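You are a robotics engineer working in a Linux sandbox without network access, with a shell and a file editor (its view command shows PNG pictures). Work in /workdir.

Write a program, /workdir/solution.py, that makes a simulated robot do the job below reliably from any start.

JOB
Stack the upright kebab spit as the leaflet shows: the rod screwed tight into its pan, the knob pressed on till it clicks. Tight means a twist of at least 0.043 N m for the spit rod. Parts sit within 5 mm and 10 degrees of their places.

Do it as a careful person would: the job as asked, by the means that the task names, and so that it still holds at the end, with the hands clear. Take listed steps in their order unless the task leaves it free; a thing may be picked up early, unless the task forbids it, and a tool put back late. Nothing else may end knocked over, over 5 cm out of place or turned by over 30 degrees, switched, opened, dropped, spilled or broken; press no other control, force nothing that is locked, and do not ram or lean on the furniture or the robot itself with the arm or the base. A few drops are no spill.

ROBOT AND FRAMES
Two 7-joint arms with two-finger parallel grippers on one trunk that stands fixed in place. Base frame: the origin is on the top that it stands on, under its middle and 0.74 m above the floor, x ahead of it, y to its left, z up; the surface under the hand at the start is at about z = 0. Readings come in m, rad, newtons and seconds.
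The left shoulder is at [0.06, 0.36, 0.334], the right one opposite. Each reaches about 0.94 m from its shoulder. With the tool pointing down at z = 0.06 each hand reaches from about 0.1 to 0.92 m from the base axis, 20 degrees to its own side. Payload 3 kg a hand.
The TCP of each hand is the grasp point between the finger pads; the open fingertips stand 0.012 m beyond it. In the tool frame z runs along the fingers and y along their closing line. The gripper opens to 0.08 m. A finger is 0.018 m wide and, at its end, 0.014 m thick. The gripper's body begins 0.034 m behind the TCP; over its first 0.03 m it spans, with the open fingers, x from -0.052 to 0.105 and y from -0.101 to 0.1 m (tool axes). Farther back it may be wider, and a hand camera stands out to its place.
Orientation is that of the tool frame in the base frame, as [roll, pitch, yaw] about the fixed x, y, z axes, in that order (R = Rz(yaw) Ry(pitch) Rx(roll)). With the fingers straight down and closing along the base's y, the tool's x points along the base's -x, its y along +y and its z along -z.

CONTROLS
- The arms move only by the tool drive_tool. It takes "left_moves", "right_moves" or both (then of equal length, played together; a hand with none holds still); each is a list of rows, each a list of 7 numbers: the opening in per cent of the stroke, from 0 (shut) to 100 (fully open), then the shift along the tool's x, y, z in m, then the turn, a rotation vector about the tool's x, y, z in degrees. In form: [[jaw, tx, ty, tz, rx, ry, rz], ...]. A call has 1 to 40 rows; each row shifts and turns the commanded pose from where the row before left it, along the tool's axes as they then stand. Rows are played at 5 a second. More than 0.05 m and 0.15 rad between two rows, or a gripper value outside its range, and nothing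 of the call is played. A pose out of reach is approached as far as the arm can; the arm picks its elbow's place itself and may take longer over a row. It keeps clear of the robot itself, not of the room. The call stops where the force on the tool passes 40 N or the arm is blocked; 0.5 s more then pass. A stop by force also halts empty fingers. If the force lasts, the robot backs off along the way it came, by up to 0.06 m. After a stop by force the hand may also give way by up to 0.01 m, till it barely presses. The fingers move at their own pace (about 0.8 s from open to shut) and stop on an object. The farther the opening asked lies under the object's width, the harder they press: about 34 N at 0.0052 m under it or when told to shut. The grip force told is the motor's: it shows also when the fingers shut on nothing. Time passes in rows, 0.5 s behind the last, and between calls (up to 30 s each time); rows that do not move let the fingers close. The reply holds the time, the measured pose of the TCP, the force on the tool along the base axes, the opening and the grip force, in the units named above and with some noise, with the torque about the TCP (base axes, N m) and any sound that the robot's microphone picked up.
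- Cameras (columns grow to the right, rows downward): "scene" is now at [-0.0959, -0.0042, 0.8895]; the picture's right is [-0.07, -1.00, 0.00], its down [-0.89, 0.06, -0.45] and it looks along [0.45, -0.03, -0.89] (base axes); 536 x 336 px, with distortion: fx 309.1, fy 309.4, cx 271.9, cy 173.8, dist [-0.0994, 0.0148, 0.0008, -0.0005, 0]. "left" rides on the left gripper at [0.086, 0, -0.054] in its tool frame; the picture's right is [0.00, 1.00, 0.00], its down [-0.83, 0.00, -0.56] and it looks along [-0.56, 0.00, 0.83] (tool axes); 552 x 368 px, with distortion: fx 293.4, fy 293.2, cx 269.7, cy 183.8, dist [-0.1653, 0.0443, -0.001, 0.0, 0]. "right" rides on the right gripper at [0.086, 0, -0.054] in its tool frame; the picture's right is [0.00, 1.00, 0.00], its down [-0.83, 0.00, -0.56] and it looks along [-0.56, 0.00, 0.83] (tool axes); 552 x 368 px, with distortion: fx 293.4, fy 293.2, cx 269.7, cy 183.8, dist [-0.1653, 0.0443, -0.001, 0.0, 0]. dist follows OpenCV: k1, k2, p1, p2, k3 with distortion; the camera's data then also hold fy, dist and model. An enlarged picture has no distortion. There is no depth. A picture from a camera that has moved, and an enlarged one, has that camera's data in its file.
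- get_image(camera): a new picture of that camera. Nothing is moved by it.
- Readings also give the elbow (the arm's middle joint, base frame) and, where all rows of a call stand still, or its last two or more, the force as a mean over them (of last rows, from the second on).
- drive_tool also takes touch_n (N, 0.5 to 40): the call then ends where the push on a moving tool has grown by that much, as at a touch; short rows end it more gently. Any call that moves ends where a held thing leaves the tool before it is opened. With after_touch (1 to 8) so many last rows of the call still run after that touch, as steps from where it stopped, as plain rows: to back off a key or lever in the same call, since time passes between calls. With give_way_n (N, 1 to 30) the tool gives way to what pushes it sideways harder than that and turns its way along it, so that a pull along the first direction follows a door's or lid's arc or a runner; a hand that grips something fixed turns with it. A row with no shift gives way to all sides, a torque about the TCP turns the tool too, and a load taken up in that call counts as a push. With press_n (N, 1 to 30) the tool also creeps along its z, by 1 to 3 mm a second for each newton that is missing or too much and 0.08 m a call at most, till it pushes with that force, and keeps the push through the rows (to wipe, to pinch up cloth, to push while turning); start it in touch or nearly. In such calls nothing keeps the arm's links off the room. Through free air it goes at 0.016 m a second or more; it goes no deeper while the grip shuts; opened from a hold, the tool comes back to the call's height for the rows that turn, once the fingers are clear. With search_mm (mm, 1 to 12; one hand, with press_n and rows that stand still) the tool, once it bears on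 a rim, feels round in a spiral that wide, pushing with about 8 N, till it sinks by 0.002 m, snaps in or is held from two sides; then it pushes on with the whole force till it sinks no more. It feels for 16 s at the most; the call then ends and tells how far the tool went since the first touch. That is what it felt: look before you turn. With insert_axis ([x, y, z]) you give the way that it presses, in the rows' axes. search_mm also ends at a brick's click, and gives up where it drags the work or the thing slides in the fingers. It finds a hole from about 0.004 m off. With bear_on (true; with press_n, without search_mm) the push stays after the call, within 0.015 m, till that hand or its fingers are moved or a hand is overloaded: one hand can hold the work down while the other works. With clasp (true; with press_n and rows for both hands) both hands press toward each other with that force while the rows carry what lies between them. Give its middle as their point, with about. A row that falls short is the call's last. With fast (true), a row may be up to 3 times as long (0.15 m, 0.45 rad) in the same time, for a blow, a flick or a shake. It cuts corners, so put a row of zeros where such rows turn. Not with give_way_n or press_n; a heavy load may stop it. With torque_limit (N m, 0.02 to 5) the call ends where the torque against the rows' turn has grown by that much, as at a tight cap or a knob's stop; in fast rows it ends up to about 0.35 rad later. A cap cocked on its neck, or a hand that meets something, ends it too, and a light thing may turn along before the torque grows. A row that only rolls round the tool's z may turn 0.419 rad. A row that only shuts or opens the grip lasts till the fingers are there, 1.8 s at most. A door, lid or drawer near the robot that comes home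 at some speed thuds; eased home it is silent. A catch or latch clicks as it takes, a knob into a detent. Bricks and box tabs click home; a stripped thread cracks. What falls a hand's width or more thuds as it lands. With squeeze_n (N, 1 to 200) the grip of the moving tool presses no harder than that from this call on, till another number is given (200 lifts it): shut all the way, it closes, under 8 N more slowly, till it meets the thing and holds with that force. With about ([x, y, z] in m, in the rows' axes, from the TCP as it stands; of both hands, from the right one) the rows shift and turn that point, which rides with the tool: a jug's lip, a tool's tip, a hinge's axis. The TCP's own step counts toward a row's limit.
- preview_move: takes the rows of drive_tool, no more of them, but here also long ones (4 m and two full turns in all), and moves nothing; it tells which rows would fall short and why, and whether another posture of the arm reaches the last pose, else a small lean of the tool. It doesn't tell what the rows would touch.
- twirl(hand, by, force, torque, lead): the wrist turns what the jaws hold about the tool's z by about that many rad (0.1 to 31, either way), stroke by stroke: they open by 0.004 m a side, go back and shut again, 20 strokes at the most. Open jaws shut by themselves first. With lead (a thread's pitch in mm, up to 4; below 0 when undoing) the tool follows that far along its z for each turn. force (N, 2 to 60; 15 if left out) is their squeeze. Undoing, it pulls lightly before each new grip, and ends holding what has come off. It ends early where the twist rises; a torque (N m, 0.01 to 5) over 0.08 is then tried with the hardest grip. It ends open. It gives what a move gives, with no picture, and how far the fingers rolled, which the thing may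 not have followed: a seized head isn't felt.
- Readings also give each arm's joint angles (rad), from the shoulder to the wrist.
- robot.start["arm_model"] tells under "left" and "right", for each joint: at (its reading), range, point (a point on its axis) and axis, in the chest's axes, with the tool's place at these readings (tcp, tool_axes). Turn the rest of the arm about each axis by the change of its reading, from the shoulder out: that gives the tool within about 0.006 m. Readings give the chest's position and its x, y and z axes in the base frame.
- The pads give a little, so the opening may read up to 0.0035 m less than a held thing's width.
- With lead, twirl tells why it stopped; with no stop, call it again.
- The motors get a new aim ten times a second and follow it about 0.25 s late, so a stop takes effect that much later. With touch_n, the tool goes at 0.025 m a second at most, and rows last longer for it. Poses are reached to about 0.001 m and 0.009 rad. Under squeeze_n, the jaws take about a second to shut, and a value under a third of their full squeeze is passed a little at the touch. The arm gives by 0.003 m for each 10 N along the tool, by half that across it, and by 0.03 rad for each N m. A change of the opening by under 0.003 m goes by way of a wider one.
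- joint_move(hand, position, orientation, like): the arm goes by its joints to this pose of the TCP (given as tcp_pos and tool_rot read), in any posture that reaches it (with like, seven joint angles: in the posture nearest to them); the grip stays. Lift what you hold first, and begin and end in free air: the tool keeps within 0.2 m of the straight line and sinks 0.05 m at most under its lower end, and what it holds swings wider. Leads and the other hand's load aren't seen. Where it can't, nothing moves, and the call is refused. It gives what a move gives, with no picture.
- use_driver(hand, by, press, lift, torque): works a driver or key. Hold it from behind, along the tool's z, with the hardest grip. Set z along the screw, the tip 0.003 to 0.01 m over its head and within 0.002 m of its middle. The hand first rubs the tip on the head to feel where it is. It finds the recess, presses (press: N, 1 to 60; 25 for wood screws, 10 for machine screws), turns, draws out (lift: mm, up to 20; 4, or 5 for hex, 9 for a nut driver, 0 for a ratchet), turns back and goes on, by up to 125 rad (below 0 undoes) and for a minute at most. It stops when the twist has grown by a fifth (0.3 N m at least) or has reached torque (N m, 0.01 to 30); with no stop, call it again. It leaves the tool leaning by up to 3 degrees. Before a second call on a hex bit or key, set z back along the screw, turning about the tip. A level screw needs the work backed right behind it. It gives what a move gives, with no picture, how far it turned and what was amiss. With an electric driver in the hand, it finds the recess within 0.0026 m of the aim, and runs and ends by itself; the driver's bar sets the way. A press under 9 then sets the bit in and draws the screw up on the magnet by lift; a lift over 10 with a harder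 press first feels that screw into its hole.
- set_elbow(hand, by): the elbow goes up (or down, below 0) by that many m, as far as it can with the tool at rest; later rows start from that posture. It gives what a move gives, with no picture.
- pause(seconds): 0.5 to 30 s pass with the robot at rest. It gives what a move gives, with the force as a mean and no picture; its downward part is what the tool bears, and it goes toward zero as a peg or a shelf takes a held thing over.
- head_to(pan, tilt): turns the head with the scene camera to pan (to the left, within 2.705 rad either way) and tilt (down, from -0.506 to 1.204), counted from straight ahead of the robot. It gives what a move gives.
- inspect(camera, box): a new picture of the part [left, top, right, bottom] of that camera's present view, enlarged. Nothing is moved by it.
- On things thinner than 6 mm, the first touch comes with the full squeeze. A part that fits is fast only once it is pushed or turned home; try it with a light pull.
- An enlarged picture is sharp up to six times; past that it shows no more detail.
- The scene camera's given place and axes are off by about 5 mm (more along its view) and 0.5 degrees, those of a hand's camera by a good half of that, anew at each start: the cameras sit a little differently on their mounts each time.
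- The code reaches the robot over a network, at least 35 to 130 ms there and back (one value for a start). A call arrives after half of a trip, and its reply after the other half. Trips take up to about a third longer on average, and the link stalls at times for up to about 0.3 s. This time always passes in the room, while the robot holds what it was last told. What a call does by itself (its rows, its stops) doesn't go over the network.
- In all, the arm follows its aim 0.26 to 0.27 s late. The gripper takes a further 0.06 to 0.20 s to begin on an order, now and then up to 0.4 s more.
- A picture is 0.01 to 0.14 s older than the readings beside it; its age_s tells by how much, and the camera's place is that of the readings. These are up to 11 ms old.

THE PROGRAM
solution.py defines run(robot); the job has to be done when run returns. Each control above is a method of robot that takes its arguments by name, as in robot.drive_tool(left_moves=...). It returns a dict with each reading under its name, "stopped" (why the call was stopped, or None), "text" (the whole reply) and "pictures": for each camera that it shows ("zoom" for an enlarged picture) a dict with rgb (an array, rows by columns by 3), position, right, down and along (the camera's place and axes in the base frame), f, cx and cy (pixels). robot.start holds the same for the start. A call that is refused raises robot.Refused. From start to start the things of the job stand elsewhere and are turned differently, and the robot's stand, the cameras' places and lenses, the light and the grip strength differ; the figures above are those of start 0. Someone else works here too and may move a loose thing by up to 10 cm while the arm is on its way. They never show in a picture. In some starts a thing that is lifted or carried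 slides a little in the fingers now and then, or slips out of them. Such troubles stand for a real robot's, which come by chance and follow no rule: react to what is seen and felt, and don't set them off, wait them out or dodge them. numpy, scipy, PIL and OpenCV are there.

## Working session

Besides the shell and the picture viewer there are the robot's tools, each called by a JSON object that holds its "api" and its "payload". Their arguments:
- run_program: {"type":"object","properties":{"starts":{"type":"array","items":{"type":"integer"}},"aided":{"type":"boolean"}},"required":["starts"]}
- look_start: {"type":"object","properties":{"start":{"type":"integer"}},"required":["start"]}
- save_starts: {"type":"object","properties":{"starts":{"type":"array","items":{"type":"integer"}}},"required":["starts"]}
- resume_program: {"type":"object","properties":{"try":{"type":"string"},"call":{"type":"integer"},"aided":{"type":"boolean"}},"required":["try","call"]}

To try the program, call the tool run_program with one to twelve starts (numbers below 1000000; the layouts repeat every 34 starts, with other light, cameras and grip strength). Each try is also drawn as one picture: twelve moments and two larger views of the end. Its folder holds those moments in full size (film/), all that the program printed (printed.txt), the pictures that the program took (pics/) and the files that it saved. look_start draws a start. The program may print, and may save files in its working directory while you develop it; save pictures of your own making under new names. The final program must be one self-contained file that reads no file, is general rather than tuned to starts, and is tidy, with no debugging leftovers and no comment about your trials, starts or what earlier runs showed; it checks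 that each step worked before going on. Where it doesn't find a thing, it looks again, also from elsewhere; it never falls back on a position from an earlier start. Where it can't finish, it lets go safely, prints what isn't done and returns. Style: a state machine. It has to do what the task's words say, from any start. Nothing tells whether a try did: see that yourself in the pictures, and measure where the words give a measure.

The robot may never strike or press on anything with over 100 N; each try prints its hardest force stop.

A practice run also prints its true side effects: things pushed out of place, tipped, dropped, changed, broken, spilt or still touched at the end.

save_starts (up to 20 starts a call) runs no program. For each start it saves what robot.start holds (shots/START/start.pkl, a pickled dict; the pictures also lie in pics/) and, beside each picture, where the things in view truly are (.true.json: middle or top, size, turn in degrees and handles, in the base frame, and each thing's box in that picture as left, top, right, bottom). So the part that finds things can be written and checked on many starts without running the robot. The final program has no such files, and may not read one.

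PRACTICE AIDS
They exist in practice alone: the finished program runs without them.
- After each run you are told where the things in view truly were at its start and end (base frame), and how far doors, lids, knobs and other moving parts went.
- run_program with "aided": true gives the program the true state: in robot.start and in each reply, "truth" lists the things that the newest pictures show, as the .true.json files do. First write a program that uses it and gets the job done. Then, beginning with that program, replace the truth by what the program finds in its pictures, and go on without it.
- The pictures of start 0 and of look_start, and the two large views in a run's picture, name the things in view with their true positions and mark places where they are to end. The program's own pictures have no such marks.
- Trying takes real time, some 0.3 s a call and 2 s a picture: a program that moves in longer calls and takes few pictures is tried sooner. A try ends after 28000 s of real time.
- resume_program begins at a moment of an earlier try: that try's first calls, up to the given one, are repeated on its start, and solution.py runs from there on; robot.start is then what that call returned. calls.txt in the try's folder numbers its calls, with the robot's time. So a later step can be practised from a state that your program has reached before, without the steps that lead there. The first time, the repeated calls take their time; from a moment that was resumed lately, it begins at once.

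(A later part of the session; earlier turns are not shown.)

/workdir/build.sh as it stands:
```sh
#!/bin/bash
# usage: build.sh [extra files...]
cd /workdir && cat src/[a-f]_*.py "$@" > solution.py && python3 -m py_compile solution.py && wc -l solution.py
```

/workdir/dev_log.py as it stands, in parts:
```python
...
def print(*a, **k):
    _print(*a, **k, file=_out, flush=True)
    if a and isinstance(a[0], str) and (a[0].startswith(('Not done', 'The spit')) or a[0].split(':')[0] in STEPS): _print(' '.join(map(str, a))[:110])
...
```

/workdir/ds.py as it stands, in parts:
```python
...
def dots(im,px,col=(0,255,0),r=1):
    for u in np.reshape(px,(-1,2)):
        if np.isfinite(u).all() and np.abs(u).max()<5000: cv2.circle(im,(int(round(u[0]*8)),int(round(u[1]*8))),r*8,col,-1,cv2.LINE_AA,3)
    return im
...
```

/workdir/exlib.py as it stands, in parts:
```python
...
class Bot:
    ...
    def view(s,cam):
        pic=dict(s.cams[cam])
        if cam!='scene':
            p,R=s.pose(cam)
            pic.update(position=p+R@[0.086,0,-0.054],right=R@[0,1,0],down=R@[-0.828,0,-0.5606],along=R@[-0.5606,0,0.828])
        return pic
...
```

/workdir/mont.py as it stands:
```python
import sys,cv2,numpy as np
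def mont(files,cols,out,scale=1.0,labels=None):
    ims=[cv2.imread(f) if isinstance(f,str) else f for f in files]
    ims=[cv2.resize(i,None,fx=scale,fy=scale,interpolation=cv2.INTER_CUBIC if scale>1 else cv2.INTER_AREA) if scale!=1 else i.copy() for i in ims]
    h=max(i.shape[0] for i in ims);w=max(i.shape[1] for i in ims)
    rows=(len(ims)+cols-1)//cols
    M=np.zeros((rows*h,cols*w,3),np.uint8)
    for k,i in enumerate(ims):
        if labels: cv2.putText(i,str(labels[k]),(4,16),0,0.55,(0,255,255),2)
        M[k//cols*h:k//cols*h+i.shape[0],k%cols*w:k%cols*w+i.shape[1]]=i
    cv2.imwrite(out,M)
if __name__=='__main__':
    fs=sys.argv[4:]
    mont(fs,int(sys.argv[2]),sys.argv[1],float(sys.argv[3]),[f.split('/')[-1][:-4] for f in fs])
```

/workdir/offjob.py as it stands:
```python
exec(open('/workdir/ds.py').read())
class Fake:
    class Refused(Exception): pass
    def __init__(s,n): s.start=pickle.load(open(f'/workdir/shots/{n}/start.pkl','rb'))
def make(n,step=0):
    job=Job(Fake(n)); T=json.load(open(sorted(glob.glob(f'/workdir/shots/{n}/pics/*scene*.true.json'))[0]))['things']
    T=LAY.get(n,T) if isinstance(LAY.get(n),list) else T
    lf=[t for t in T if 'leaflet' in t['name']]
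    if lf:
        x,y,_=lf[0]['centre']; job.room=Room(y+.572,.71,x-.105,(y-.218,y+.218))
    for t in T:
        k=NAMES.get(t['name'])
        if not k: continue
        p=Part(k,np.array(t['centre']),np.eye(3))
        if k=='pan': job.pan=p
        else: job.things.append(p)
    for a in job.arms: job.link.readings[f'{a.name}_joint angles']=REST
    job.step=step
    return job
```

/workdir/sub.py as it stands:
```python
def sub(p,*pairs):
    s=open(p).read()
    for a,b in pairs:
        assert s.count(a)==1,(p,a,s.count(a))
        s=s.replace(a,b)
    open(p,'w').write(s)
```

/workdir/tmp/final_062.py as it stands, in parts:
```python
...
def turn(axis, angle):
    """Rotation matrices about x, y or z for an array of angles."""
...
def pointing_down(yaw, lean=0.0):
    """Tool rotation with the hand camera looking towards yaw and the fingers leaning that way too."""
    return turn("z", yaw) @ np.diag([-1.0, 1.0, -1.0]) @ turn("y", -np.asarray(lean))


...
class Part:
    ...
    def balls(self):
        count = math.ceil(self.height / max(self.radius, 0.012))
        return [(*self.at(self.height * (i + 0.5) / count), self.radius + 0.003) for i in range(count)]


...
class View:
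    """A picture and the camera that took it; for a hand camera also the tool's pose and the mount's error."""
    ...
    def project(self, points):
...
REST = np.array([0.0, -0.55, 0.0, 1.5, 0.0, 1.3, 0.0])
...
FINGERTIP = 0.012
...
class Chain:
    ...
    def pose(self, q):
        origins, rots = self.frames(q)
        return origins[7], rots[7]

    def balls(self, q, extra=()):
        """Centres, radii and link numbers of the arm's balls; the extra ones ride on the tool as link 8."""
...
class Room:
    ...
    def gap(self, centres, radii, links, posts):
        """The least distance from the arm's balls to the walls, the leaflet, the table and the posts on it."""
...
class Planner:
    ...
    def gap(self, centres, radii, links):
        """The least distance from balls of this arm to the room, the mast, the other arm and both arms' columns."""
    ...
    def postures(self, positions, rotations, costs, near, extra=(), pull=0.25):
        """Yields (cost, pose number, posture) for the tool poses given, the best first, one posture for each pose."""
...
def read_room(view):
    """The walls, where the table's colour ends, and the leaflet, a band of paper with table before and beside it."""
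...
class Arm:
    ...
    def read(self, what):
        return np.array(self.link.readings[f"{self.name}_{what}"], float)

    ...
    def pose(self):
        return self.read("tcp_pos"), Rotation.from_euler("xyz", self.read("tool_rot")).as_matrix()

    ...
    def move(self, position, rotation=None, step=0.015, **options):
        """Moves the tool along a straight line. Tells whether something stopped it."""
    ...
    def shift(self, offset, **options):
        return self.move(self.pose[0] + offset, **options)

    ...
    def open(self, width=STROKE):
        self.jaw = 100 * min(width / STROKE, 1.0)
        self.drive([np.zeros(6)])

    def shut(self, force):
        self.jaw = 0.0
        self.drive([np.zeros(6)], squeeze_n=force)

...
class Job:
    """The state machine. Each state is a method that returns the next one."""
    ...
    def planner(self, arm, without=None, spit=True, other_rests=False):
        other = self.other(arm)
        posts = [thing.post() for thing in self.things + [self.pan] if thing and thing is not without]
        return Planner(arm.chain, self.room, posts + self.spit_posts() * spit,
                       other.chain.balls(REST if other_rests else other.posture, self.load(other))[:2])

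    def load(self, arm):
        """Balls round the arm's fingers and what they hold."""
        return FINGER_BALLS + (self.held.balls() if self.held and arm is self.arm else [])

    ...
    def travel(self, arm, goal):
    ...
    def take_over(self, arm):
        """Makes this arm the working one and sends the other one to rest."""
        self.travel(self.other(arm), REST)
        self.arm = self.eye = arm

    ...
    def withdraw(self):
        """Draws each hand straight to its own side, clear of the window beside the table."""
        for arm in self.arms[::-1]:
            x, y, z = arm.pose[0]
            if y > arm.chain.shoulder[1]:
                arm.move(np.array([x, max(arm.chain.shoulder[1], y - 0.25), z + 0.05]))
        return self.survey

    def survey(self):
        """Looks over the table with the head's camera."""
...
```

{"api": "run_program", "payload": {"starts": [170,171,172,173,174,175], "aided": true}}

```text
start 170: the program ran to its end; ended at 390 s after 145 calls; force stops 1, the hardest at 55 N; side effects: none; picture: runs/068_start170/film.png
truly, at the start (base frame, m): spit drip pan middle [0.264, -0.046, 0.01], turned 101.0 degrees; onion slice middle [0.494, -0.321, 0.007], turned -35.0 degrees; kefta patty middle [0.222, 0.302, 0.009], turned 115.0 degrees; tomato slice middle [0.236, -0.327, 0.014], turned -103.0 degrees; kefta patty middle [0.456, 0.171, 0.017], turned -129.0 degrees; zucchini slice middle [0.365, -0.398, 0.007], turned 1.0 degrees; kefta patty middle [0.428, 0.024, 0.009], turned 38.0 degrees; lemon slice middle [0.367, -0.321, 0.014], turned -180.0 degrees; spit rod middle [0.411, 0.33, 0.075], turned -111.0 degrees; spit knob middle [0.423, -0.142, 0.015], turned -31.0 degrees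; leaflet middle [0.619, -0.04, 0.133], turned -90.0 degrees; rod holder middle [0.411, 0.33, 0.02], turned -111.0 degrees; meat board middle [0.35, 0.169, 0.004], turned -102.0 degrees; vegetable board middle [0.32, -0.282, 0.004], turned -85.0 degrees
truly, at the end (base frame, m): spit drip pan middle [0.264, -0.047, 0.01], turned 101.0 degrees; onion slice middle [0.494, -0.321, 0.007], turned -35.0 degrees; kefta patty middle [0.222, 0.302, 0.009], turned 115.0 degrees; tomato slice middle [0.236, -0.327, 0.014], turned -103.0 degrees; kefta patty middle [0.456, 0.171, 0.017], turned -129.0 degrees; zucchini slice middle [0.365, -0.398, 0.007], turned 1.0 degrees; kefta patty middle [0.428, 0.024, 0.009], turned 38.0 degrees; lemon slice middle [0.367, -0.321, 0.014], turned -180.0 degrees; spit rod middle [0.264, -0.047, 0.078], turned 51.0 degrees; meat board middle [0.35, 0.169, 0.004], turned -102.0 degrees; vegetable board middle [0.32, -0.282, 0.004], turned -85.0 degrees; leaflet middle [0.619, -0.04, 0.133], turned -90.0 degrees; second left window handle middle [0.779, -0.465, 0.637], turned to 0.0 degrees (shut 0.0, open 90.0); rod holder middle [0.411, 0.329, 0.02], turned -111.0 degrees; second left window sash middle [0.853, -0.211, 0.775], turned to 0.0 degrees (shut 0.0, open 80.0)
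truly, parts that move: window sash turns from 0 (shut) to 80 (open) degrees: 0 at the start, 0 to 0 on the way, 0 at the end; second left window sash turns from 0 (shut) to 80 (open) degrees: 0 at the start, 0 to 0 on the way, 0 at the end; second left window handle turns from 0 (shut) to 90 (open) degrees: 0 at the start, 0 to 0 on the way, 0 at the end
rod: it slipped from the fingers
rod: it is not on the spit
rod: it lies otherwise than it seemed to
The spit rod is in

start 171: the program ran to its end; ended at 946 s after 593 calls; force stops 0; side effects: none; picture: runs/068_start171/film.png
truly, at the start (base frame, m): spit drip pan middle [0.339, -0.057, 0.01], turned -3.0 degrees; onion slice middle [0.564, -0.319, 0.007], turned 138.0 degrees; kefta patty middle [0.485, 0.245, 0.015], turned -14.0 degrees; tomato slice middle [0.177, -0.061, 0.006], turned 176.0 degrees; kefta patty middle [0.258, 0.136, 0.017], turned 178.0 degrees; zucchini slice middle [0.376, -0.277, 0.015], turned -94.0 degrees; kefta patty middle [0.12, 0.13, 0.009], turned 23.0 degrees; lemon slice middle [0.477, -0.198, 0.006], turned 92.0 degrees; spit rod middle [0.43, 0.334, 0.075], turned -80.0 degrees; spit knob middle [0.476, 0.019, 0.015], turned 57.0 degrees; leaflet middle [0.619, -0.04, 0.133], turned -90.0 degrees; rod holder middle [0.43, 0.334, 0.02], turned -80.0 degrees; meat board middle [0.37, 0.18, 0.004], turned -90.0 degrees; vegetable board middle [0.372, -0.299, 0.004], turned -72.0 degrees
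truly, at the end (base frame, m): spit drip pan middle [0.336, -0.056, 0.01], turned -2.0 degrees; onion slice middle [0.564, -0.319, 0.007], turned 138.0 degrees; kefta patty middle [0.485, 0.245, 0.015], turned -14.0 degrees; tomato slice middle [0.177, -0.061, 0.006], turned 176.0 degrees; kefta patty middle [0.258, 0.136, 0.017], turned 178.0 degrees; zucchini slice middle [0.376, -0.277, 0.015], turned -94.0 degrees; kefta patty middle [0.12, 0.13, 0.009], turned 23.0 degrees; lemon slice middle [0.477, -0.198, 0.006], turned 92.0 degrees; spit rod middle [0.413, -0.017, 0.004], turned -171.0 degrees; spit knob middle [0.476, 0.019, 0.015], turned 57.0 degrees; window sash middle [0.217, 0.653, 0.775], turned to 0.0 degrees (shut 0.0, open 80.0); second left window handle middle [0.779, -0.465, 0.637], turned to 0.0 degrees (shut 0.0, open 90.0); second left window sash middle [0.853, -0.211, 0.775], turned to 0.0 degrees (shut 0.0, open 80.0)
truly, parts that move: window sash turns from 0 (shut) to 80 (open) degrees: 0 at the start, 0 to 0 on the way, 0 at the end; second left window sash turns from 0 (shut) to 80 (open) degrees: 0 at the start, 0 to 0 on the way, 0 at the end; second left window handle turns from 0 (shut) to 90 (open) degrees: 0 at the start, 0 to 0 on the way, 0 at the end
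rod: it slipped from the fingers
rod: it is not on the spit
rod: neither hand can take it
rod: the fingers did not close on it
rod: the fingers did not close on it
rod: it is not where it seemed to be
rod: the fingers did not close on it
rod: the fingers did not close on it
rod: it is not where it seemed to be
rod: neither hand can take it
rod: the fingers did not close on it
rod: there is no posture to look from
rod: the fingers did not close on it
rod: it is not where it seemed to be
rod: the fingers did not close on it
rod: the fingers did not close on it
rod: the fingers did not close on it
Not done: rod, onion, patty, tomato, patty, zucchini, patty, lemon, knob

start 172: the program ran to its end; ended at 506 s after 219 calls; force stops 0; side effects: none; picture: runs/068_start172/film.png
truly, at the start (base frame, m): spit drip pan middle [0.355, 0.097, 0.01], turned -95.0 degrees; onion slice middle [0.311, -0.207, 0.015], turned 134.0 degrees; kefta patty middle [0.227, 0.277, 0.015], turned 55.0 degrees; tomato slice middle [0.17, -0.049, 0.006], turned -125.0 degrees; kefta patty middle [0.286, 0.407, 0.009], turned 48.0 degrees; zucchini slice middle [0.099, -0.137, 0.007], turned 117.0 degrees; kefta patty middle [0.149, 0.091, 0.009], turned -1.0 degrees; lemon slice middle [0.5, -0.231, 0.006], turned 57.0 degrees; spit rod middle [0.433, 0.406, 0.075], turned -76.0 degrees; spit knob middle [0.485, 0.12, 0.015], turned 65.0 degrees; leaflet middle [0.619, 0.06, 0.133], turned -90.0 degrees; rod holder middle [0.433, 0.406, 0.02], turned -76.0 degrees; meat board middle [0.37, 0.28, 0.004], turned -90.0 degrees; vegetable board middle [0.339, -0.162, 0.004], turned -91.0 degrees
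truly, at the end (base frame, m): spit drip pan middle [0.356, 0.097, 0.01], turned -95.0 degrees; onion slice middle [0.311, -0.207, 0.015], turned 134.0 degrees; kefta patty middle [0.227, 0.277, 0.015], turned 55.0 degrees; tomato slice middle [0.17, -0.049, 0.006], turned -125.0 degrees; kefta patty middle [0.286, 0.407, 0.009], turned 48.0 degrees; zucchini slice middle [0.099, -0.137, 0.007], turned 117.0 degrees; kefta patty middle [0.149, 0.091, 0.009], turned -1.0 degrees; lemon slice middle [0.5, -0.231, 0.006], turned 57.0 degrees; spit rod middle [0.356, 0.097, 0.078], turned -57.0 degrees; spit knob middle [0.485, 0.12, 0.015], turned 65.0 degrees; meat board middle [0.37, 0.28, 0.004], turned -90.0 degrees; leaflet middle [0.619, 0.06, 0.133], turned -90.0 degrees; vegetable board middle [0.339, -0.162, 0.004], turned -91.0 degrees; rod holder middle [0.433, 0.406, 0.02], turned -76.0 degrees; second left window handle middle [0.779, -0.364, 0.637], turned to 0.0 degrees (shut 0.0, open 90.0)
truly, parts that move: second left window sash turns from 0 (shut) to 80 (open) degrees: 0 at the start, 0 to 0 on the way, 0 at the end; second left window handle turns from 0 (shut) to 90 (open) degrees: 0 at the start, 0 to 0 on the way, 0 at the end
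rod: it slipped from the fingers
rod: it is not on the spit
rod: neither hand can take it
rod: it cannot be brought over the pan as it is held
rod: joint_move was refused: it found no way there; nothing moved
The spit rod is in

start 173: the program ran to its end; ended at 762 s after 484 calls; force stops 0; side effects: none; picture: runs/068_start173/film.png
truly, at the start (base frame, m): spit drip pan middle [0.248, 0.053, 0.01], turned 170.0 degrees; onion slice middle [0.326, -0.103, 0.013], turned 12.0 degrees; kefta patty middle [0.439, 0.239, 0.017], turned 174.0 degrees; tomato slice middle [0.231, -0.13, 0.012], turned 41.0 degrees; kefta patty middle [0.623, 0.281, 0.009], turned -73.0 degrees; zucchini slice middle [0.268, -0.35, 0.007], turned -105.0 degrees; kefta patty middle [0.432, -0.038, 0.009], turned -113.0 degrees; lemon slice middle [0.437, 0.069, 0.006], turned 32.0 degrees; spit rod middle [0.289, 0.388, 0.075], turned -94.0 degrees; spit knob middle [0.207, -0.242, 0.015], turned 71.0 degrees; leaflet middle [0.623, -0.009, 0.133], turned -89.0 degrees; meat board middle [0.37, 0.23, 0.004], turned -90.0 degrees; rod holder middle [0.289, 0.388, 0.02], turned -94.0 degrees; vegetable board middle [0.34, -0.205, 0.004], turned -88.0 degrees
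truly, at the end (base frame, m): spit drip pan middle [0.248, 0.053, 0.01], turned 170.0 degrees; onion slice middle [0.326, -0.103, 0.013], turned 12.0 degrees; kefta patty middle [0.439, 0.239, 0.017], turned 174.0 degrees; tomato slice middle [0.231, -0.13, 0.012], turned 41.0 degrees; kefta patty middle [0.623, 0.281, 0.009], turned -73.0 degrees; zucchini slice middle [0.268, -0.35, 0.007], turned -105.0 degrees; kefta patty middle [0.432, -0.038, 0.009], turned -113.0 degrees; lemon slice middle [0.437, 0.069, 0.006], turned 32.0 degrees; spit rod middle [0.479, -0.214, 0.004], turned -179.0 degrees; spit knob middle [0.207, -0.242, 0.015], turned 71.0 degrees; second left window handle middle [0.779, -0.414, 0.637], turned to 0.0 degrees (shut 0.0, open 90.0); window sash middle [0.217, 0.703, 0.775], turned to 0.0 degrees (shut 0.0, open 80.0)
truly, parts that move: window sash turns from 0 (shut) to 80 (open) degrees: 0 at the start, 0 to 0 on the way, 0 at the end; second left window sash turns from 0 (shut) to 80 (open) degrees: 0 at the start, 0 to 0 on the way, 0 at the end; second left window handle turns from 0 (shut) to 90 (open) degrees: 0 at the start, 0 to 0 on the way, 0 at the end
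rod: it slipped from the fingers
rod: it is not on the spit
rod: neither hand can take it
rod: it is not where it seemed to be
rod: the fingers did not close on it
rod: it is not where it seemed to be
rod: it is not where it seemed to be
rod: it is not where it seemed to be
rod: it is not where it seemed to be
rod: the fingers did not close on it
rod: it is not where it seemed to be
rod: it is not where it seemed to be
rod: neither hand can take it
rod: the fingers did not close on it
rod: it is not where it seemed to be
rod: the fingers did not close on it
rod: it is not where it seemed to be
Not done: rod, onion, patty, tomato, patty, zucchini, patty, lemon, knob

start 174: the program ran to its end; ended at 428 s after 163 calls; force stops 0; side effects: none; picture: runs/068_start174/film.png
truly, at the start (base frame, m): spit drip pan middle [0.347, 0.041, 0.01], turned 82.0 degrees; onion slice middle [0.417, -0.295, 0.015], turned -141.0 degrees; kefta patty middle [0.189, -0.045, 0.009], turned -98.0 degrees; tomato slice middle [0.266, -0.135, 0.014], turned -35.0 degrees; kefta patty middle [0.182, 0.109, 0.009], turned 133.0 degrees; zucchini slice middle [0.128, -0.192, 0.007], turned -39.0 degrees; kefta patty middle [0.528, 0.362, 0.009], turned -127.0 degrees; lemon slice middle [0.315, -0.352, 0.006], turned 149.0 degrees; spit rod middle [0.282, 0.361, 0.075], turned -65.0 degrees; spit knob middle [0.479, -0.004, 0.015], turned -132.0 degrees; leaflet middle [0.619, 0.01, 0.133], turned -90.0 degrees; rod holder middle [0.282, 0.361, 0.02], turned -65.0 degrees; meat board middle [0.37, 0.23, 0.004], turned -90.0 degrees; vegetable board middle [0.328, -0.213, 0.004], turned -87.0 degrees
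truly, at the end (base frame, m): spit drip pan middle [0.346, 0.041, 0.01], turned 82.0 degrees; onion slice middle [0.417, -0.295, 0.015], turned -141.0 degrees; kefta patty middle [0.189, -0.045, 0.009], turned -98.0 degrees; tomato slice middle [0.266, -0.135, 0.014], turned -35.0 degrees; kefta patty middle [0.182, 0.109, 0.009], turned 133.0 degrees; zucchini slice middle [0.128, -0.192, 0.007], turned -39.0 degrees; kefta patty middle [0.528, 0.362, 0.009], turned -127.0 degrees; lemon slice middle [0.315, -0.352, 0.006], turned 149.0 degrees; spit rod middle [0.346, 0.041, 0.078], turned 112.0 degrees; meat board middle [0.37, 0.23, 0.004], turned -90.0 degrees; leaflet middle [0.619, 0.01, 0.133], turned -90.0 degrees; vegetable board middle [0.328, -0.213, 0.004], turned -87.0 degrees; rod holder middle [0.282, 0.361, 0.02], turned -65.0 degrees; second left window handle middle [0.779, -0.414, 0.637], turned to 0.0 degrees (shut 0.0, open 90.0)
truly, parts that move: second left window sash turns from 0 (shut) to 80 (open) degrees: 0 at the start, 0 to 0 on the way, 0 at the end; window sash turns from 0 (shut) to 80 (open) degrees: 0 at the start, 0 to 0 on the way, 0 at the end; second left window handle turns from 0 (shut) to 90 (open) degrees: 0 at the start, 0 to 0 on the way, 0 at the end
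rod: it slipped from the fingers
rod: it is not on the spit
rod: neither hand can take it
The spit rod is in

start 175: the program ran to its end; ended at 593 s after 250 calls; force stops 0; side effects: none; picture: runs/068_start175/film.png
truly, at the start (base frame, m): spit drip pan middle [0.297, -0.011, 0.01], turned -88.0 degrees; onion slice middle [0.034, -0.218, 0.007], turned -9.0 degrees; kefta patty middle [0.142, 0.062, 0.009], turned 149.0 degrees; tomato slice middle [0.12, -0.184, 0.006], turned -46.0 degrees; kefta patty middle [0.203, 0.199, 0.017], turned 63.0 degrees; zucchini slice middle [0.309, -0.292, 0.015], turned 109.0 degrees; kefta patty middle [0.497, 0.341, 0.009], turned -82.0 degrees; lemon slice middle [0.42, 0.128, 0.006], turned 99.0 degrees; spit rod middle [0.302, 0.355, 0.075], turned -120.0 degrees; spit knob middle [0.435, 0.035, 0.015], turned -164.0 degrees; leaflet middle [0.572, 0.035, 0.133], turned -91.0 degrees; rod holder middle [0.302, 0.355, 0.02], turned -120.0 degrees; meat board middle [0.32, 0.23, 0.004], turned -90.0 degrees
truly, at the end (base frame, m): spit drip pan middle [0.295, -0.011, 0.01], turned -89.0 degrees; onion slice middle [0.034, -0.218, 0.007], turned -9.0 degrees; kefta patty middle [0.142, 0.062, 0.009], turned 149.0 degrees; tomato slice middle [0.12, -0.184, 0.006], turned -46.0 degrees; kefta patty middle [0.203, 0.199, 0.017], turned 63.0 degrees; zucchini slice middle [0.309, -0.292, 0.015], turned 109.0 degrees; kefta patty middle [0.497, 0.341, 0.009], turned -82.0 degrees; lemon slice middle [0.42, 0.128, 0.006], turned 99.0 degrees; spit rod middle [0.295, -0.011, 0.078], turned 62.0 degrees; leaflet middle [0.572, 0.035, 0.133], turned -91.0 degrees; vegetable board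 middle [0.256, -0.247, 0.004], turned -92.0 degrees; meat board middle [0.32, 0.23, 0.004], turned -90.0 degrees; second left window handle middle [0.729, -0.414, 0.637], turned to 0.0 degrees (shut 0.0, open 90.0); rod holder middle [0.302, 0.355, 0.02], turned -120.0 degrees; second left window sash middle [0.803, -0.161, 0.775], turned to 0.0 degrees (shut 0.0, open 80.0)
truly, parts that move: second left window sash turns from 0 (shut) to 80 (open) degrees: 0 at the start, 0 to 0 on the way, 0 at the end; window sash turns from 0 (shut) to 80 (open) degrees: 0 at the start, 0 to 0 on the way, 0 at the end; second left window handle turns from 0 (shut) to 90 (open) degrees: 0 at the start, 0 to 0 on the way, 0 at the end
rod: it slipped from the fingers
rod: it is not on the spit
rod: neither hand can take it
rod: neither hand can take it
rod: it does not show in the fingers as it should
rod: it cannot be brought over the pan as it is held
The spit rod is in
```

```bash
cd /workdir; grep -n -B1 -A1 "40 N\|force on the tool pass" runs/068_start170/log.txt | cut -c1-200 | head -5; for s in 171 173; do python3 brief.py 068_start$s | grep -v "^ *[0-9]*s search" | sed -E 's/stopped in row [0-9]+ \((left|right) hand\)://; s/drive_tool t=[0-9.]+ //' | cut -c1-135 | head -26; done
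```

```text
7-      fit_loose rod [0.4108 0.3299 0.075 ] tilt 0.0 s=[0.84 0.88 0.85] err [-0.2 -0.1  0. ] tilt 0
8:    [grasp] drive_tool t=86.1 p=[0.4468 0.4389 0.1614] F=[ 0.4 -0.8 -0.5] w=0.0073 foot=0.0549 [214.2 492.7] stopped in row 3 (left hand): the force on the tool passed its limit at 55 N (the reading
9-SLIPPED wall [0.48  0.447] [-1  0  0]
== 068_start171
   SLIPPED leaflet [0.45 0.043] [ 0 -1 0]
   rod: it slipped from the fingers
    fit_on_spit None
   rod: it is not on the spit
    fit_loose rod [ 0.4473 -0.0214 0.005 ] tilt 89.2 s=[0.97 0.95] err [ 0.3 -0.4 1. ] tilt 90
    fit_loose rod [ 0.4474 -0.0215 0.0047] tilt 89.5 s=[0.96 0.95 0.96] err [ 0.4 -0.5 0.7] tilt 90
   rod: neither hand can take it
    HOVER rod left lean=0 cost=131.5 z=0.0099
    [push_aside] p=[ 0.4303 -0.0193 0.0141] F=[ 0.8 0.4 -1. ] w=0.0  TOUCH []
    fit_loose rod [0.4304 0.3329 0.075 ] tilt 0.0 s=[0.86 0.89] err [ 17.4 350.9 71. ] tilt 90
    fit_loose rod [0.4304 0.3328 0.075 ] tilt 0.0 s=[0.85 0.89 0.89] err [ 17.4 350.8 71. ] tilt 90
   rod: the fingers did not close on it
    fit_loose rod [0.431 0.3336 0.075 ] tilt 0.0 s=[0.82 0.87] err [ 18. 351.6 71. ] tilt 90
    fit_loose rod [0.431 0.3337 0.075 ] tilt 0.0 s=[0.83 0.86 0.84] err [ 18. 351.7 71. ] tilt 90
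   rod: the fingers did not close on it
   rod: it is not where it seemed to be
    fit_loose rod [0.4306 0.3332 0.075 ] tilt 0.0 s=[0.87 0.82] err [ 17.6 351.2 71. ] tilt 90
    fit_loose rod [0.4305 0.333 0.075 ] tilt 0.0 s=[0.89 0.78 0.88] err [ 17.5 351. 71. ] tilt 90
   rod: the fingers did not close on it
    fit_loose rod [0.431 0.3338 0.075 ] tilt 0.0 s=[0.87 0.87] err [ 18. 351.8 71. ] tilt 90
    fit_loose rod [0.4311 0.3339 0.075 ] tilt 0.0 s=[0.87 0.87 0.77] err [ 18.1 351.9 71. ] tilt 90
   rod: the fingers did not close on it
    fit_loose rod [ 0.53 -0.4924 0.075 ] tilt 0.0 s=[0.2 0.29] err [ 117. -474.4 71. ] tilt 90
   rod: it is not where it seemed to be
    fit_loose rod [ 0.4157 -0.0153 0.0073] tilt 88.8 s=[0.93 0.48] err [2.7 2.7 3.3] tilt 90
== 068_start173
   SLIPPED leaflet [ 0.477 -0.067] [ 0 -1 0]
   rod: it slipped from the fingers
    fit_on_spit None
   rod: it is not on the spit
    fit_loose rod [ 0.4775 -0.143 0.0031] tilt 90.0 s=[1. 0.97] err [-0.5 3. -0.9] tilt 90
    fit_loose rod [ 0.477 -0.1432 0.0036] tilt 89.7 s=[0.99 0.96 0.99] err [-1. 2.8 -0.4] tilt 90
   rod: neither hand can take it
    HOVER rod right lean=0 cost=33.9 z=0.0108
    [push_aside] p=[ 0.4761 -0.0854 0.0124] F=[0.3 0.3 0.5] w=0.0001  TOUCH []
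   rod: it is not where it seemed to be
    fit_loose rod [0.2887 0.3897 0.075 ] tilt 0.0 s=[0.84 0.89] err [-192.3 569.7 71. ] tilt 90
    fit_loose rod [0.2888 0.3895 0.075 ] tilt 0.0 s=[0.78 0.92 0.9 ] err [-192.2 569.5 71. ] tilt 90
   rod: the fingers did not close on it
   rod: it is not where it seemed to be
   rod: it is not where it seemed to be
   rod: it is not where it seemed to be
    fit_loose rod [ 0.5252 -0.441 0.075 ] tilt 0.0 s=[0.26 0.45] err [ 44.2 -261. 71. ] tilt 90
   rod: it is not where it seemed to be
    fit_loose rod [0.2888 0.3892 0.075 ] tilt 0.0 s=[0.87 0.87] err [-192.2 569.2 71. ] tilt 90
    fit_loose rod [0.2889 0.3894 0.075 ] tilt 0.0 s=[0.82 0.86 0.85] err [-192.1 569.4 71. ] tilt 90
   rod: the fingers did not close on it
   rod: it is not where it seemed to be
   rod: it is not where it seemed to be
    fit_loose rod [ 0.4812 -0.1776 0.003 ] tilt 90.0 s=[0.96 1. ] err [ 0.2 2.4 -1. ] tilt 90
    fit_loose rod [ 0.48 -0.1771 0.0034] tilt 89.9 s=[0.96 0.97 0.98] err [-1. 2.9 -0.6] tilt 90
```

```bash
cd /workdir; sed -n 6,40p ds.py; grep -n " 8[3-7]\.[0-9] s" runs/068_start170/calls.txt; sed -n 8p runs/068_start170/log.txt | cut -c150-500; ls runs/068_start170/film | tr '\n' ' '
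```

```text
LAY=pickle.load(open('/workdir/layouts.pkl','rb'))
import functools
@functools.cache
def cast(run,cam): return white_balance(dict(rgb=cv2.imread(f'/workdir/runs/{run}/pics/000_{cam}.png')[...,::-1]))
def layout(run): return LAY.get(int(run.split('start')[1])%34)
class Rec(dict):
    __getattr__=dict.get
    def view(s,mount=None):
        pic=dict(s.pic,rgb=cv2.imread(s.file)[...,::-1]);return View(pic,cast(s.run,s.cam),s.tool,np.zeros(6) if mount is None else mount)
    def true(s,kind,near=None):
        c=[t for t in s.truth or [] if NAMES.get(t['name'])==kind]
        if not c: return None
        return min(c,key=lambda t:np.linalg.norm(np.subtract(t['centre'],near)) if near is not None else 0)
def load(run):
    d=f'/workdir/runs/{run}';L=pickle.load(open(d+'/log.pkl','rb'));F=[f for f in sorted(glob.glob(d+'/pics/*.png'),key=lambda f:int(f.split('/')[-1].split('_')[0])) if '/000_' not in f]
    assert len(F)==len(L),(len(F),len(L))
    return [Rec(l,file=f,n=i,run=run) for i,(l,f) in enumerate(zip(L,F))]
def bgr(v): return np.ascontiguousarray(np.clip(v.image,0,255).astype(np.uint8)[...,::-1])
def dots(im,px,col=(0,255,0),r=1):
    for u in np.reshape(px,(-1,2)):
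        if np.isfinite(u).all() and np.abs(u).max()<5000: cv2.circle(im,(int(round(u[0]*8)),int(round(u[1]*8))),r*8,col,-1,cv2.LINE_AA,3)
    return im
RUNS=[r.split('/')[-2] for r in sorted(glob.glob('/workdir/runs/*/log.pkl')) if int(r.split('/')[-2][:3])>=20]
49:49 85.0 s joint_move
50:50 86.1 s drive_tool
51:51 87.8 s drive_tool
on the tool passed its limit at 55 N (the readings are from after the stop) []
00_0s.png 01_14s.png 02_40s.png 03_59s.png 04_76s.png 05_93s.png 06_112s.png 07_133s.png 08_158s.png 09_191s.png 10_305s.png 11_390s.png 
```

```bash
cd /workdir && cat > solution.py <<'E'
def run(robot):
    print([l for l in robot.start['text'].split('\n') if l.startswith(('left_tcp','left_tool','left_force','left_joint'))])
    robot.head_to(pan=0.6, tilt=0.8)
    robot.inspect(camera='scene', box=[150, 70, 400, 230])
E
```

```text
(no output)
```

{"api": "resume_program", "payload": {"try": "068_start170", "call": 49}}

```text
start 170: the program ran to its end; ended at 87 s after 2 calls; force stops 0; side effects: sp rod is still touched; picture: runs/069_start170/film.png
truly, at the start (base frame, m): spit drip pan middle [0.264, -0.046, 0.01], turned 101.0 degrees; onion slice middle [0.494, -0.321, 0.007], turned -35.0 degrees; kefta patty middle [0.222, 0.302, 0.009], turned 115.0 degrees; tomato slice middle [0.236, -0.327, 0.014], turned -103.0 degrees; kefta patty middle [0.456, 0.171, 0.017], turned -129.0 degrees; zucchini slice middle [0.365, -0.398, 0.007], turned 1.0 degrees; kefta patty middle [0.428, 0.024, 0.009], turned 38.0 degrees; lemon slice middle [0.367, -0.321, 0.014], turned -180.0 degrees; spit rod middle [0.411, 0.33, 0.075], turned -111.0 degrees; spit knob middle [0.423, -0.142, 0.015], turned -31.0 degrees; leaflet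 middle [0.619, -0.04, 0.133], turned -90.0 degrees; rod holder middle [0.411, 0.33, 0.02], turned -111.0 degrees; meat board middle [0.35, 0.169, 0.004], turned -102.0 degrees; vegetable board middle [0.32, -0.282, 0.004], turned -85.0 degrees
truly, at the end (base frame, m): spit drip pan middle [0.264, -0.046, 0.01], turned 101.0 degrees; onion slice middle [0.494, -0.321, 0.007], turned -35.0 degrees; kefta patty middle [0.222, 0.302, 0.009], turned 115.0 degrees; kefta patty middle [0.456, 0.171, 0.017], turned -129.0 degrees; zucchini slice middle [0.365, -0.398, 0.007], turned 1.0 degrees; kefta patty middle [0.428, 0.024, 0.009], turned 38.0 degrees; lemon slice middle [0.367, -0.321, 0.014], turned -180.0 degrees; spit rod middle [0.462, 0.439, 0.124], turned 59.0 degrees; spit knob middle [0.423, -0.142, 0.015], turned -31.0 degrees; rod holder middle [0.411, 0.33, 0.02], turned -111.0 degrees; meat board middle [0.35, 0.169, 0.004], turned -102.0 degrees; second left window handle middle [0.779, -0.465, 0.637], turned to 0.0 degrees (shut 0.0, open 90.0); second left window sash middle [0.853, -0.211, 0.775], turned to 0.0 degrees (shut 0.0, open 80.0)
truly, parts that move: window sash turns from 0 (shut) to 80 (open) degrees: 0 at the start, 0 to 0 on the way, 0 at the end; second left window sash turns from 0 (shut) to 80 (open) degrees: 0 at the start, 0 to 0 on the way, 0 at the end; second left window handle turns from 0 (shut) to 90 (open) degrees: 0 at the start, 0 to 0 on the way, 0 at the end
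['left_tcp_pos: [0.4506, 0.4376, 0.165]', 'left_tool_rot: [-2.878, 0.089, -1.766]', 'left_force: [18.1, -31.7, -1.4]', 'left_joint angles: [-0.663, -0.187, 0.588, 2.875, 0.546, 0.169, 0.766]']
```

```bash
cd /workdir && cp tmp/final_062.py solution.py; cp runs/069_start170/pics/*zoom.png tmp/m.png; python3 - <<'E'
exec(open('/workdir/offjob.py').read())
job=make(0); c=job.arms[0].chain
R=load('068_start170'); room=read_room(R[0].view()); print(room.side_wall,room.back_wall)
cen,r,l=c.balls(np.array([-0.663, -0.187, 0.588, 2.875, 0.546, 0.169, 0.766]))
for i in np.argsort(-cen[:,1]-r)[:6]: print(l[i],cen[i].round(3),r[i],'ymax',round(cen[i,1]+r[i],3),'gap',room.gap(cen[i:i+1],r[i:i+1],l[i:i+1],[]).round(3))
E
```

```text
0.540000000000001 0.7400000000000004
5 [0.28  0.448 0.333] 0.052 ymax 0.5 gap 0.017
7 [0.439 0.466 0.229] 0.022 ymax 0.488 gap 0.022
5 [0.25  0.446 0.391] 0.04 ymax 0.486 gap 0.054
7 [0.353 0.451 0.229] 0.031 ymax 0.482 gap 0.028
7 [0.413 0.433 0.295] 0.047 ymax 0.48 gap 0.03
6 [0.398 0.431 0.35 ] 0.048 ymax 0.479 gap 0.05
```

View /workdir/tmp/m.png

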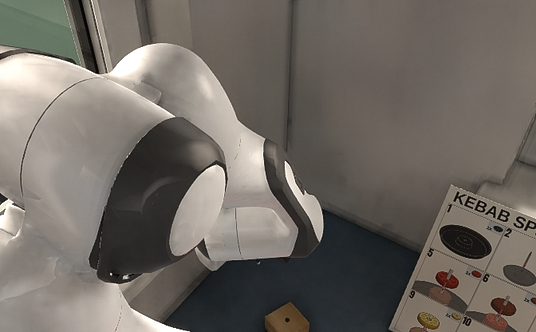

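```bash
cd /workdir
cat > dev_sill.py <<'E'


def run(robot):
    np.set_printoptions(precision=3, suppress=True)
    job = Job(robot); job.withdraw(); job.survey(); arm = job.arms[0]; job.take_over(arm)
    print('wall', job.room.side_wall)
    for x, z in ((.44, .16), (.44, .19), (.44, .21), (.44, .23), (.44, .26), (.44, .33), (.52, .21)):
        rots = pointing_down(np.radians([90, 80, 70, 60]), np.pi / 2); rots = np.concatenate([rots, rots @ turn('z', np.pi)])
        pos = np.tile([x, job.room.side_wall - .1, z], (len(rots), 1))
        for arm in job.arms[::-1]:
            pl = job.planner(arm, other_rests=True)
            q = next((q for _, _, q in pl.postures(pos, rots, np.array([0, 5, 10, 15] * 2, float) + 50 * ((rots[:, 2, 0] > 0) != (z > .18)), arm.posture)), None)
            if q is not None: break
        if q is None: print(x, z, 'none'); continue
        job.take_over(arm); job.travel(arm, q); arm.shut(15); p = arm.pose[0]
        s = arm.shift(np.array([0, .11, 0]), step=.003, touch_n=2.5)
        print(arm.name, bool(s), 'tip', arm.pose[0] + arm.pose[1][:, 2] * FINGERTIP, arm.pose[1][:, 2]); arm.move(p)
    job.take_over(job.arms[1]); job.travel(job.arms[1], REST)
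    robot.head_to(pan=0.9, tilt=0.8); robot.get_image(camera='scene')
E
./build.sh dev_sill.py
```

```text
1741 solution.py
```

{"api": "run_program", "payload": {"starts": [170], "aided": true}}

```text
start 170: the program ran to its end; ended at 79 s after 42 calls; force stops 2, the hardest at 40 N; side effects: none; picture: runs/070_start170/film.png
truly, at the start (base frame, m): spit drip pan middle [0.264, -0.046, 0.01], turned 101.0 degrees; onion slice middle [0.494, -0.321, 0.007], turned -35.0 degrees; kefta patty middle [0.222, 0.302, 0.009], turned 115.0 degrees; tomato slice middle [0.236, -0.327, 0.014], turned -103.0 degrees; kefta patty middle [0.456, 0.171, 0.017], turned -129.0 degrees; zucchini slice middle [0.365, -0.398, 0.007], turned 1.0 degrees; kefta patty middle [0.428, 0.024, 0.009], turned 38.0 degrees; lemon slice middle [0.367, -0.321, 0.014], turned -180.0 degrees; spit rod middle [0.411, 0.33, 0.075], turned -111.0 degrees; spit knob middle [0.423, -0.142, 0.015], turned -31.0 degrees; leaflet middle [0.619, -0.04, 0.133], turned -90.0 degrees; rod holder middle [0.411, 0.33, 0.02], turned -111.0 degrees; meat board middle [0.35, 0.169, 0.004], turned -102.0 degrees; vegetable board middle [0.32, -0.282, 0.004], turned -85.0 degrees
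truly, at the end (base frame, m): spit drip pan middle [0.264, -0.046, 0.01], turned 101.0 degrees; kefta patty middle [0.222, 0.302, 0.009], turned 115.0 degrees; tomato slice middle [0.236, -0.327, 0.014], turned -103.0 degrees; kefta patty middle [0.456, 0.171, 0.017], turned -129.0 degrees; zucchini slice middle [0.365, -0.398, 0.007], turned 1.0 degrees; kefta patty middle [0.428, 0.024, 0.009], turned 38.0 degrees; lemon slice middle [0.367, -0.321, 0.014], turned -180.0 degrees; spit rod middle [0.411, 0.33, 0.075], turned -111.0 degrees; spit knob middle [0.423, -0.142, 0.015], turned -31.0 degrees; window sash middle [0.217, 0.653, 0.775], turned to 0.0 degrees (shut 0.0, open 80.0); second left window handle middle [0.779, -0.465, 0.637], turned to 0.0 degrees (shut 0.0, open 90.0); second left window sash middle [0.853, -0.211, 0.775], turned to 0.0 degrees (shut 0.0, open 80.0)
truly, parts that move: window sash turns from 0 (shut) to 80 (open) degrees: 0 at the start, 0 to 0 on the way, 0 at the end; second left window sash turns from 0 (shut) to 80 (open) degrees: 0 at the start, 0 to 0 on the way, 0 at the end; second left window handle turns from 0 (shut) to 90 (open) degrees: 0 at the start, 0 to 0 on the way, 0 at the end
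wall 0.542000000000001
0.44 0.16 none
solution.py:1737: UserWarning: Gimbal lock detected. Setting third angle to zero since it is not possible to uniquely determine all angles.
  job.take_over(arm); job.travel(arm, q); arm.shut(15); p = arm.pose[0]
right False tip [0.44  0.501 0.19 ] [-0.002  1.    -0.003]
right True tip [0.439 0.49  0.208] [-0.002  1.    -0.   ]
right True tip [0.44  0.49  0.231] [ 0.  1. -0.]
right False tip [0.439 0.513 0.261] [-0.001  1.    -0.001]
right False tip [0.438 0.517 0.331] [-0.002  1.    -0.001]
right False tip [0.518 0.465 0.211] [-0.004  1.     0.001]
```

```bash
cd /workdir && cp tmp/final_062.py solution.py; python3 - <<'E'
exec(open('/workdir/ds.py').read())
fs=sorted(glob.glob('runs/070_start170/pics/*scene.png'))[1:]
ims=[]
for f in fs:
    j=json.load(open(f[:-3]+'json')); pic={k:(np.array(v) if isinstance(v,list) else v) for k,v in j.items()}; pic['rgb']=cv2.imread(f)[...,::-1]
    v=View(pic,np.ones(3,np.float32)); im=cv2.resize(cv2.imread(f),None,fx=2,fy=2,interpolation=cv2.INTER_CUBIC)
    t=np.linspace(0,1,15)
    for z,c in ((.2,(0,255,0)),(.235,(0,0,255))):
        dots(im,2*v.project(np.stack([t*.7,t*0+.49,t*0+z],-1))+.5,c,2)
        dots(im,2*v.project(np.stack([t*0+.69,t*1.1-.7,t*0+z],-1))+.5,c,2)
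    ims.append(im[:420,:900] if not ims else im[60:480,150:650])
cv2.imwrite('tmp/m.png',np.hstack(ims))
E
```

```text
(no output)
```

View /workdir/tmp/m.png

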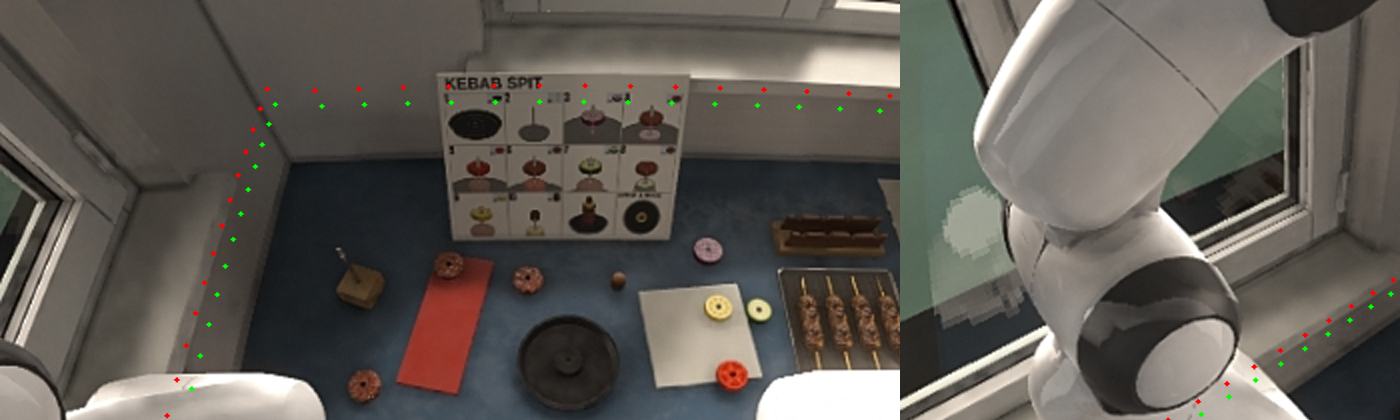

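```bash
cd /workdir && python3 - <<'E'
from sub import sub
sub('dev_sill.py',
("((.44, .16), (.44, .19), (.44, .21), (.44, .23), (.44, .26), (.44, .33), (.52, .21))","((.3, .185), (.3, .2), (.3, .22), (.3, .245), (.3, .255))"),
("s = arm.shift(np.array([0, .11, 0]), step=.003, touch_n=2.5)","arm.shift(np.array([0, .02, 0]), step=.003); s = arm.shift(np.array([0, .045, 0]), step=.0012, touch_n=2.5)"),
("print(arm.name, bool(s), 'tip', arm.pose[0] + arm.pose[1][:, 2] * FINGERTIP, arm.pose[1][:, 2])","print(arm.name, (s or '')[:70], 'tip', arm.pose[0] + arm.pose[1][:, 2] * FINGERTIP, arm.read('force'))"),
("pointing_down(np.radians([90, 80, 70, 60]), np.pi / 2)","pointing_down(np.radians([90, 80, 70, 60]), 1.5)"))
E
./build.sh dev_sill.py
```

```text
1741 solution.py
```

{"api": "run_program", "payload": {"starts": [170], "aided": true}}

```text
start 170: the program ran to its end; ended at 101 s after 43 calls; force stops 1, the hardest at 40 N; side effects: none; picture: runs/071_start170/film.png
truly, at the start (base frame, m): spit drip pan middle [0.264, -0.046, 0.01], turned 101.0 degrees; onion slice middle [0.494, -0.321, 0.007], turned -35.0 degrees; kefta patty middle [0.222, 0.302, 0.009], turned 115.0 degrees; tomato slice middle [0.236, -0.327, 0.014], turned -103.0 degrees; kefta patty middle [0.456, 0.171, 0.017], turned -129.0 degrees; zucchini slice middle [0.365, -0.398, 0.007], turned 1.0 degrees; kefta patty middle [0.428, 0.024, 0.009], turned 38.0 degrees; lemon slice middle [0.367, -0.321, 0.014], turned -180.0 degrees; spit rod middle [0.411, 0.33, 0.075], turned -111.0 degrees; spit knob middle [0.423, -0.142, 0.015], turned -31.0 degrees; leaflet middle [0.619, -0.04, 0.133], turned -90.0 degrees; rod holder middle [0.411, 0.33, 0.02],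 turned -111.0 degrees; meat board middle [0.35, 0.169, 0.004], turned -102.0 degrees; vegetable board middle [0.32, -0.282, 0.004], turned -85.0 degrees
truly, at the end (base frame, m): spit drip pan middle [0.264, -0.046, 0.01], turned 101.0 degrees; kefta patty middle [0.222, 0.302, 0.009], turned 115.0 degrees; tomato slice middle [0.236, -0.327, 0.014], turned -103.0 degrees; kefta patty middle [0.456, 0.171, 0.017], turned -129.0 degrees; zucchini slice middle [0.365, -0.398, 0.007], turned 1.0 degrees; kefta patty middle [0.428, 0.024, 0.009], turned 38.0 degrees; lemon slice middle [0.367, -0.321, 0.014], turned -180.0 degrees; spit rod middle [0.411, 0.33, 0.075], turned -111.0 degrees; spit knob middle [0.423, -0.142, 0.015], turned -31.0 degrees; window sash middle [0.217, 0.653, 0.775], turned to 0.0 degrees (shut 0.0, open 80.0); second left window handle middle [0.779, -0.465, 0.637], turned to 0.0 degrees (shut 0.0, open 90.0); second left window sash middle [0.853, -0.211, 0.775], turned to 0.0 degrees (shut 0.0, open 80.0)
truly, parts that move: window sash turns from 0 (shut) to 80 (open) degrees: 0 at the start, 0 to 0 on the way, 0 at the end; second left window sash turns from 0 (shut) to 80 (open) degrees: 0 at the start, 0 to 0 on the way, 0 at the end; second left window handle turns from 0 (shut) to 90 (open) degrees: 0 at the start, 0 to 0 on the way, 0 at the end
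wall 0.542000000000001
right  tip [0.3   0.52  0.185] [0.4 0.1 0. ]
right  tip [0.3   0.519 0.184] [-0.4 -0.4  0.1]
right stopped in row 15 (right hand): the force on the tool changed by as mu tip [0.3   0.489 0.22 ] [-0.1  0.   0.9]
right stopped in row 16 (right hand): the force on the tool passed its limit tip [0.302 0.49  0.245] [ 0.1 -0.6 -0.1]
right  tip [0.3   0.519 0.255] [ 0.5  0.4 -0.7]
```

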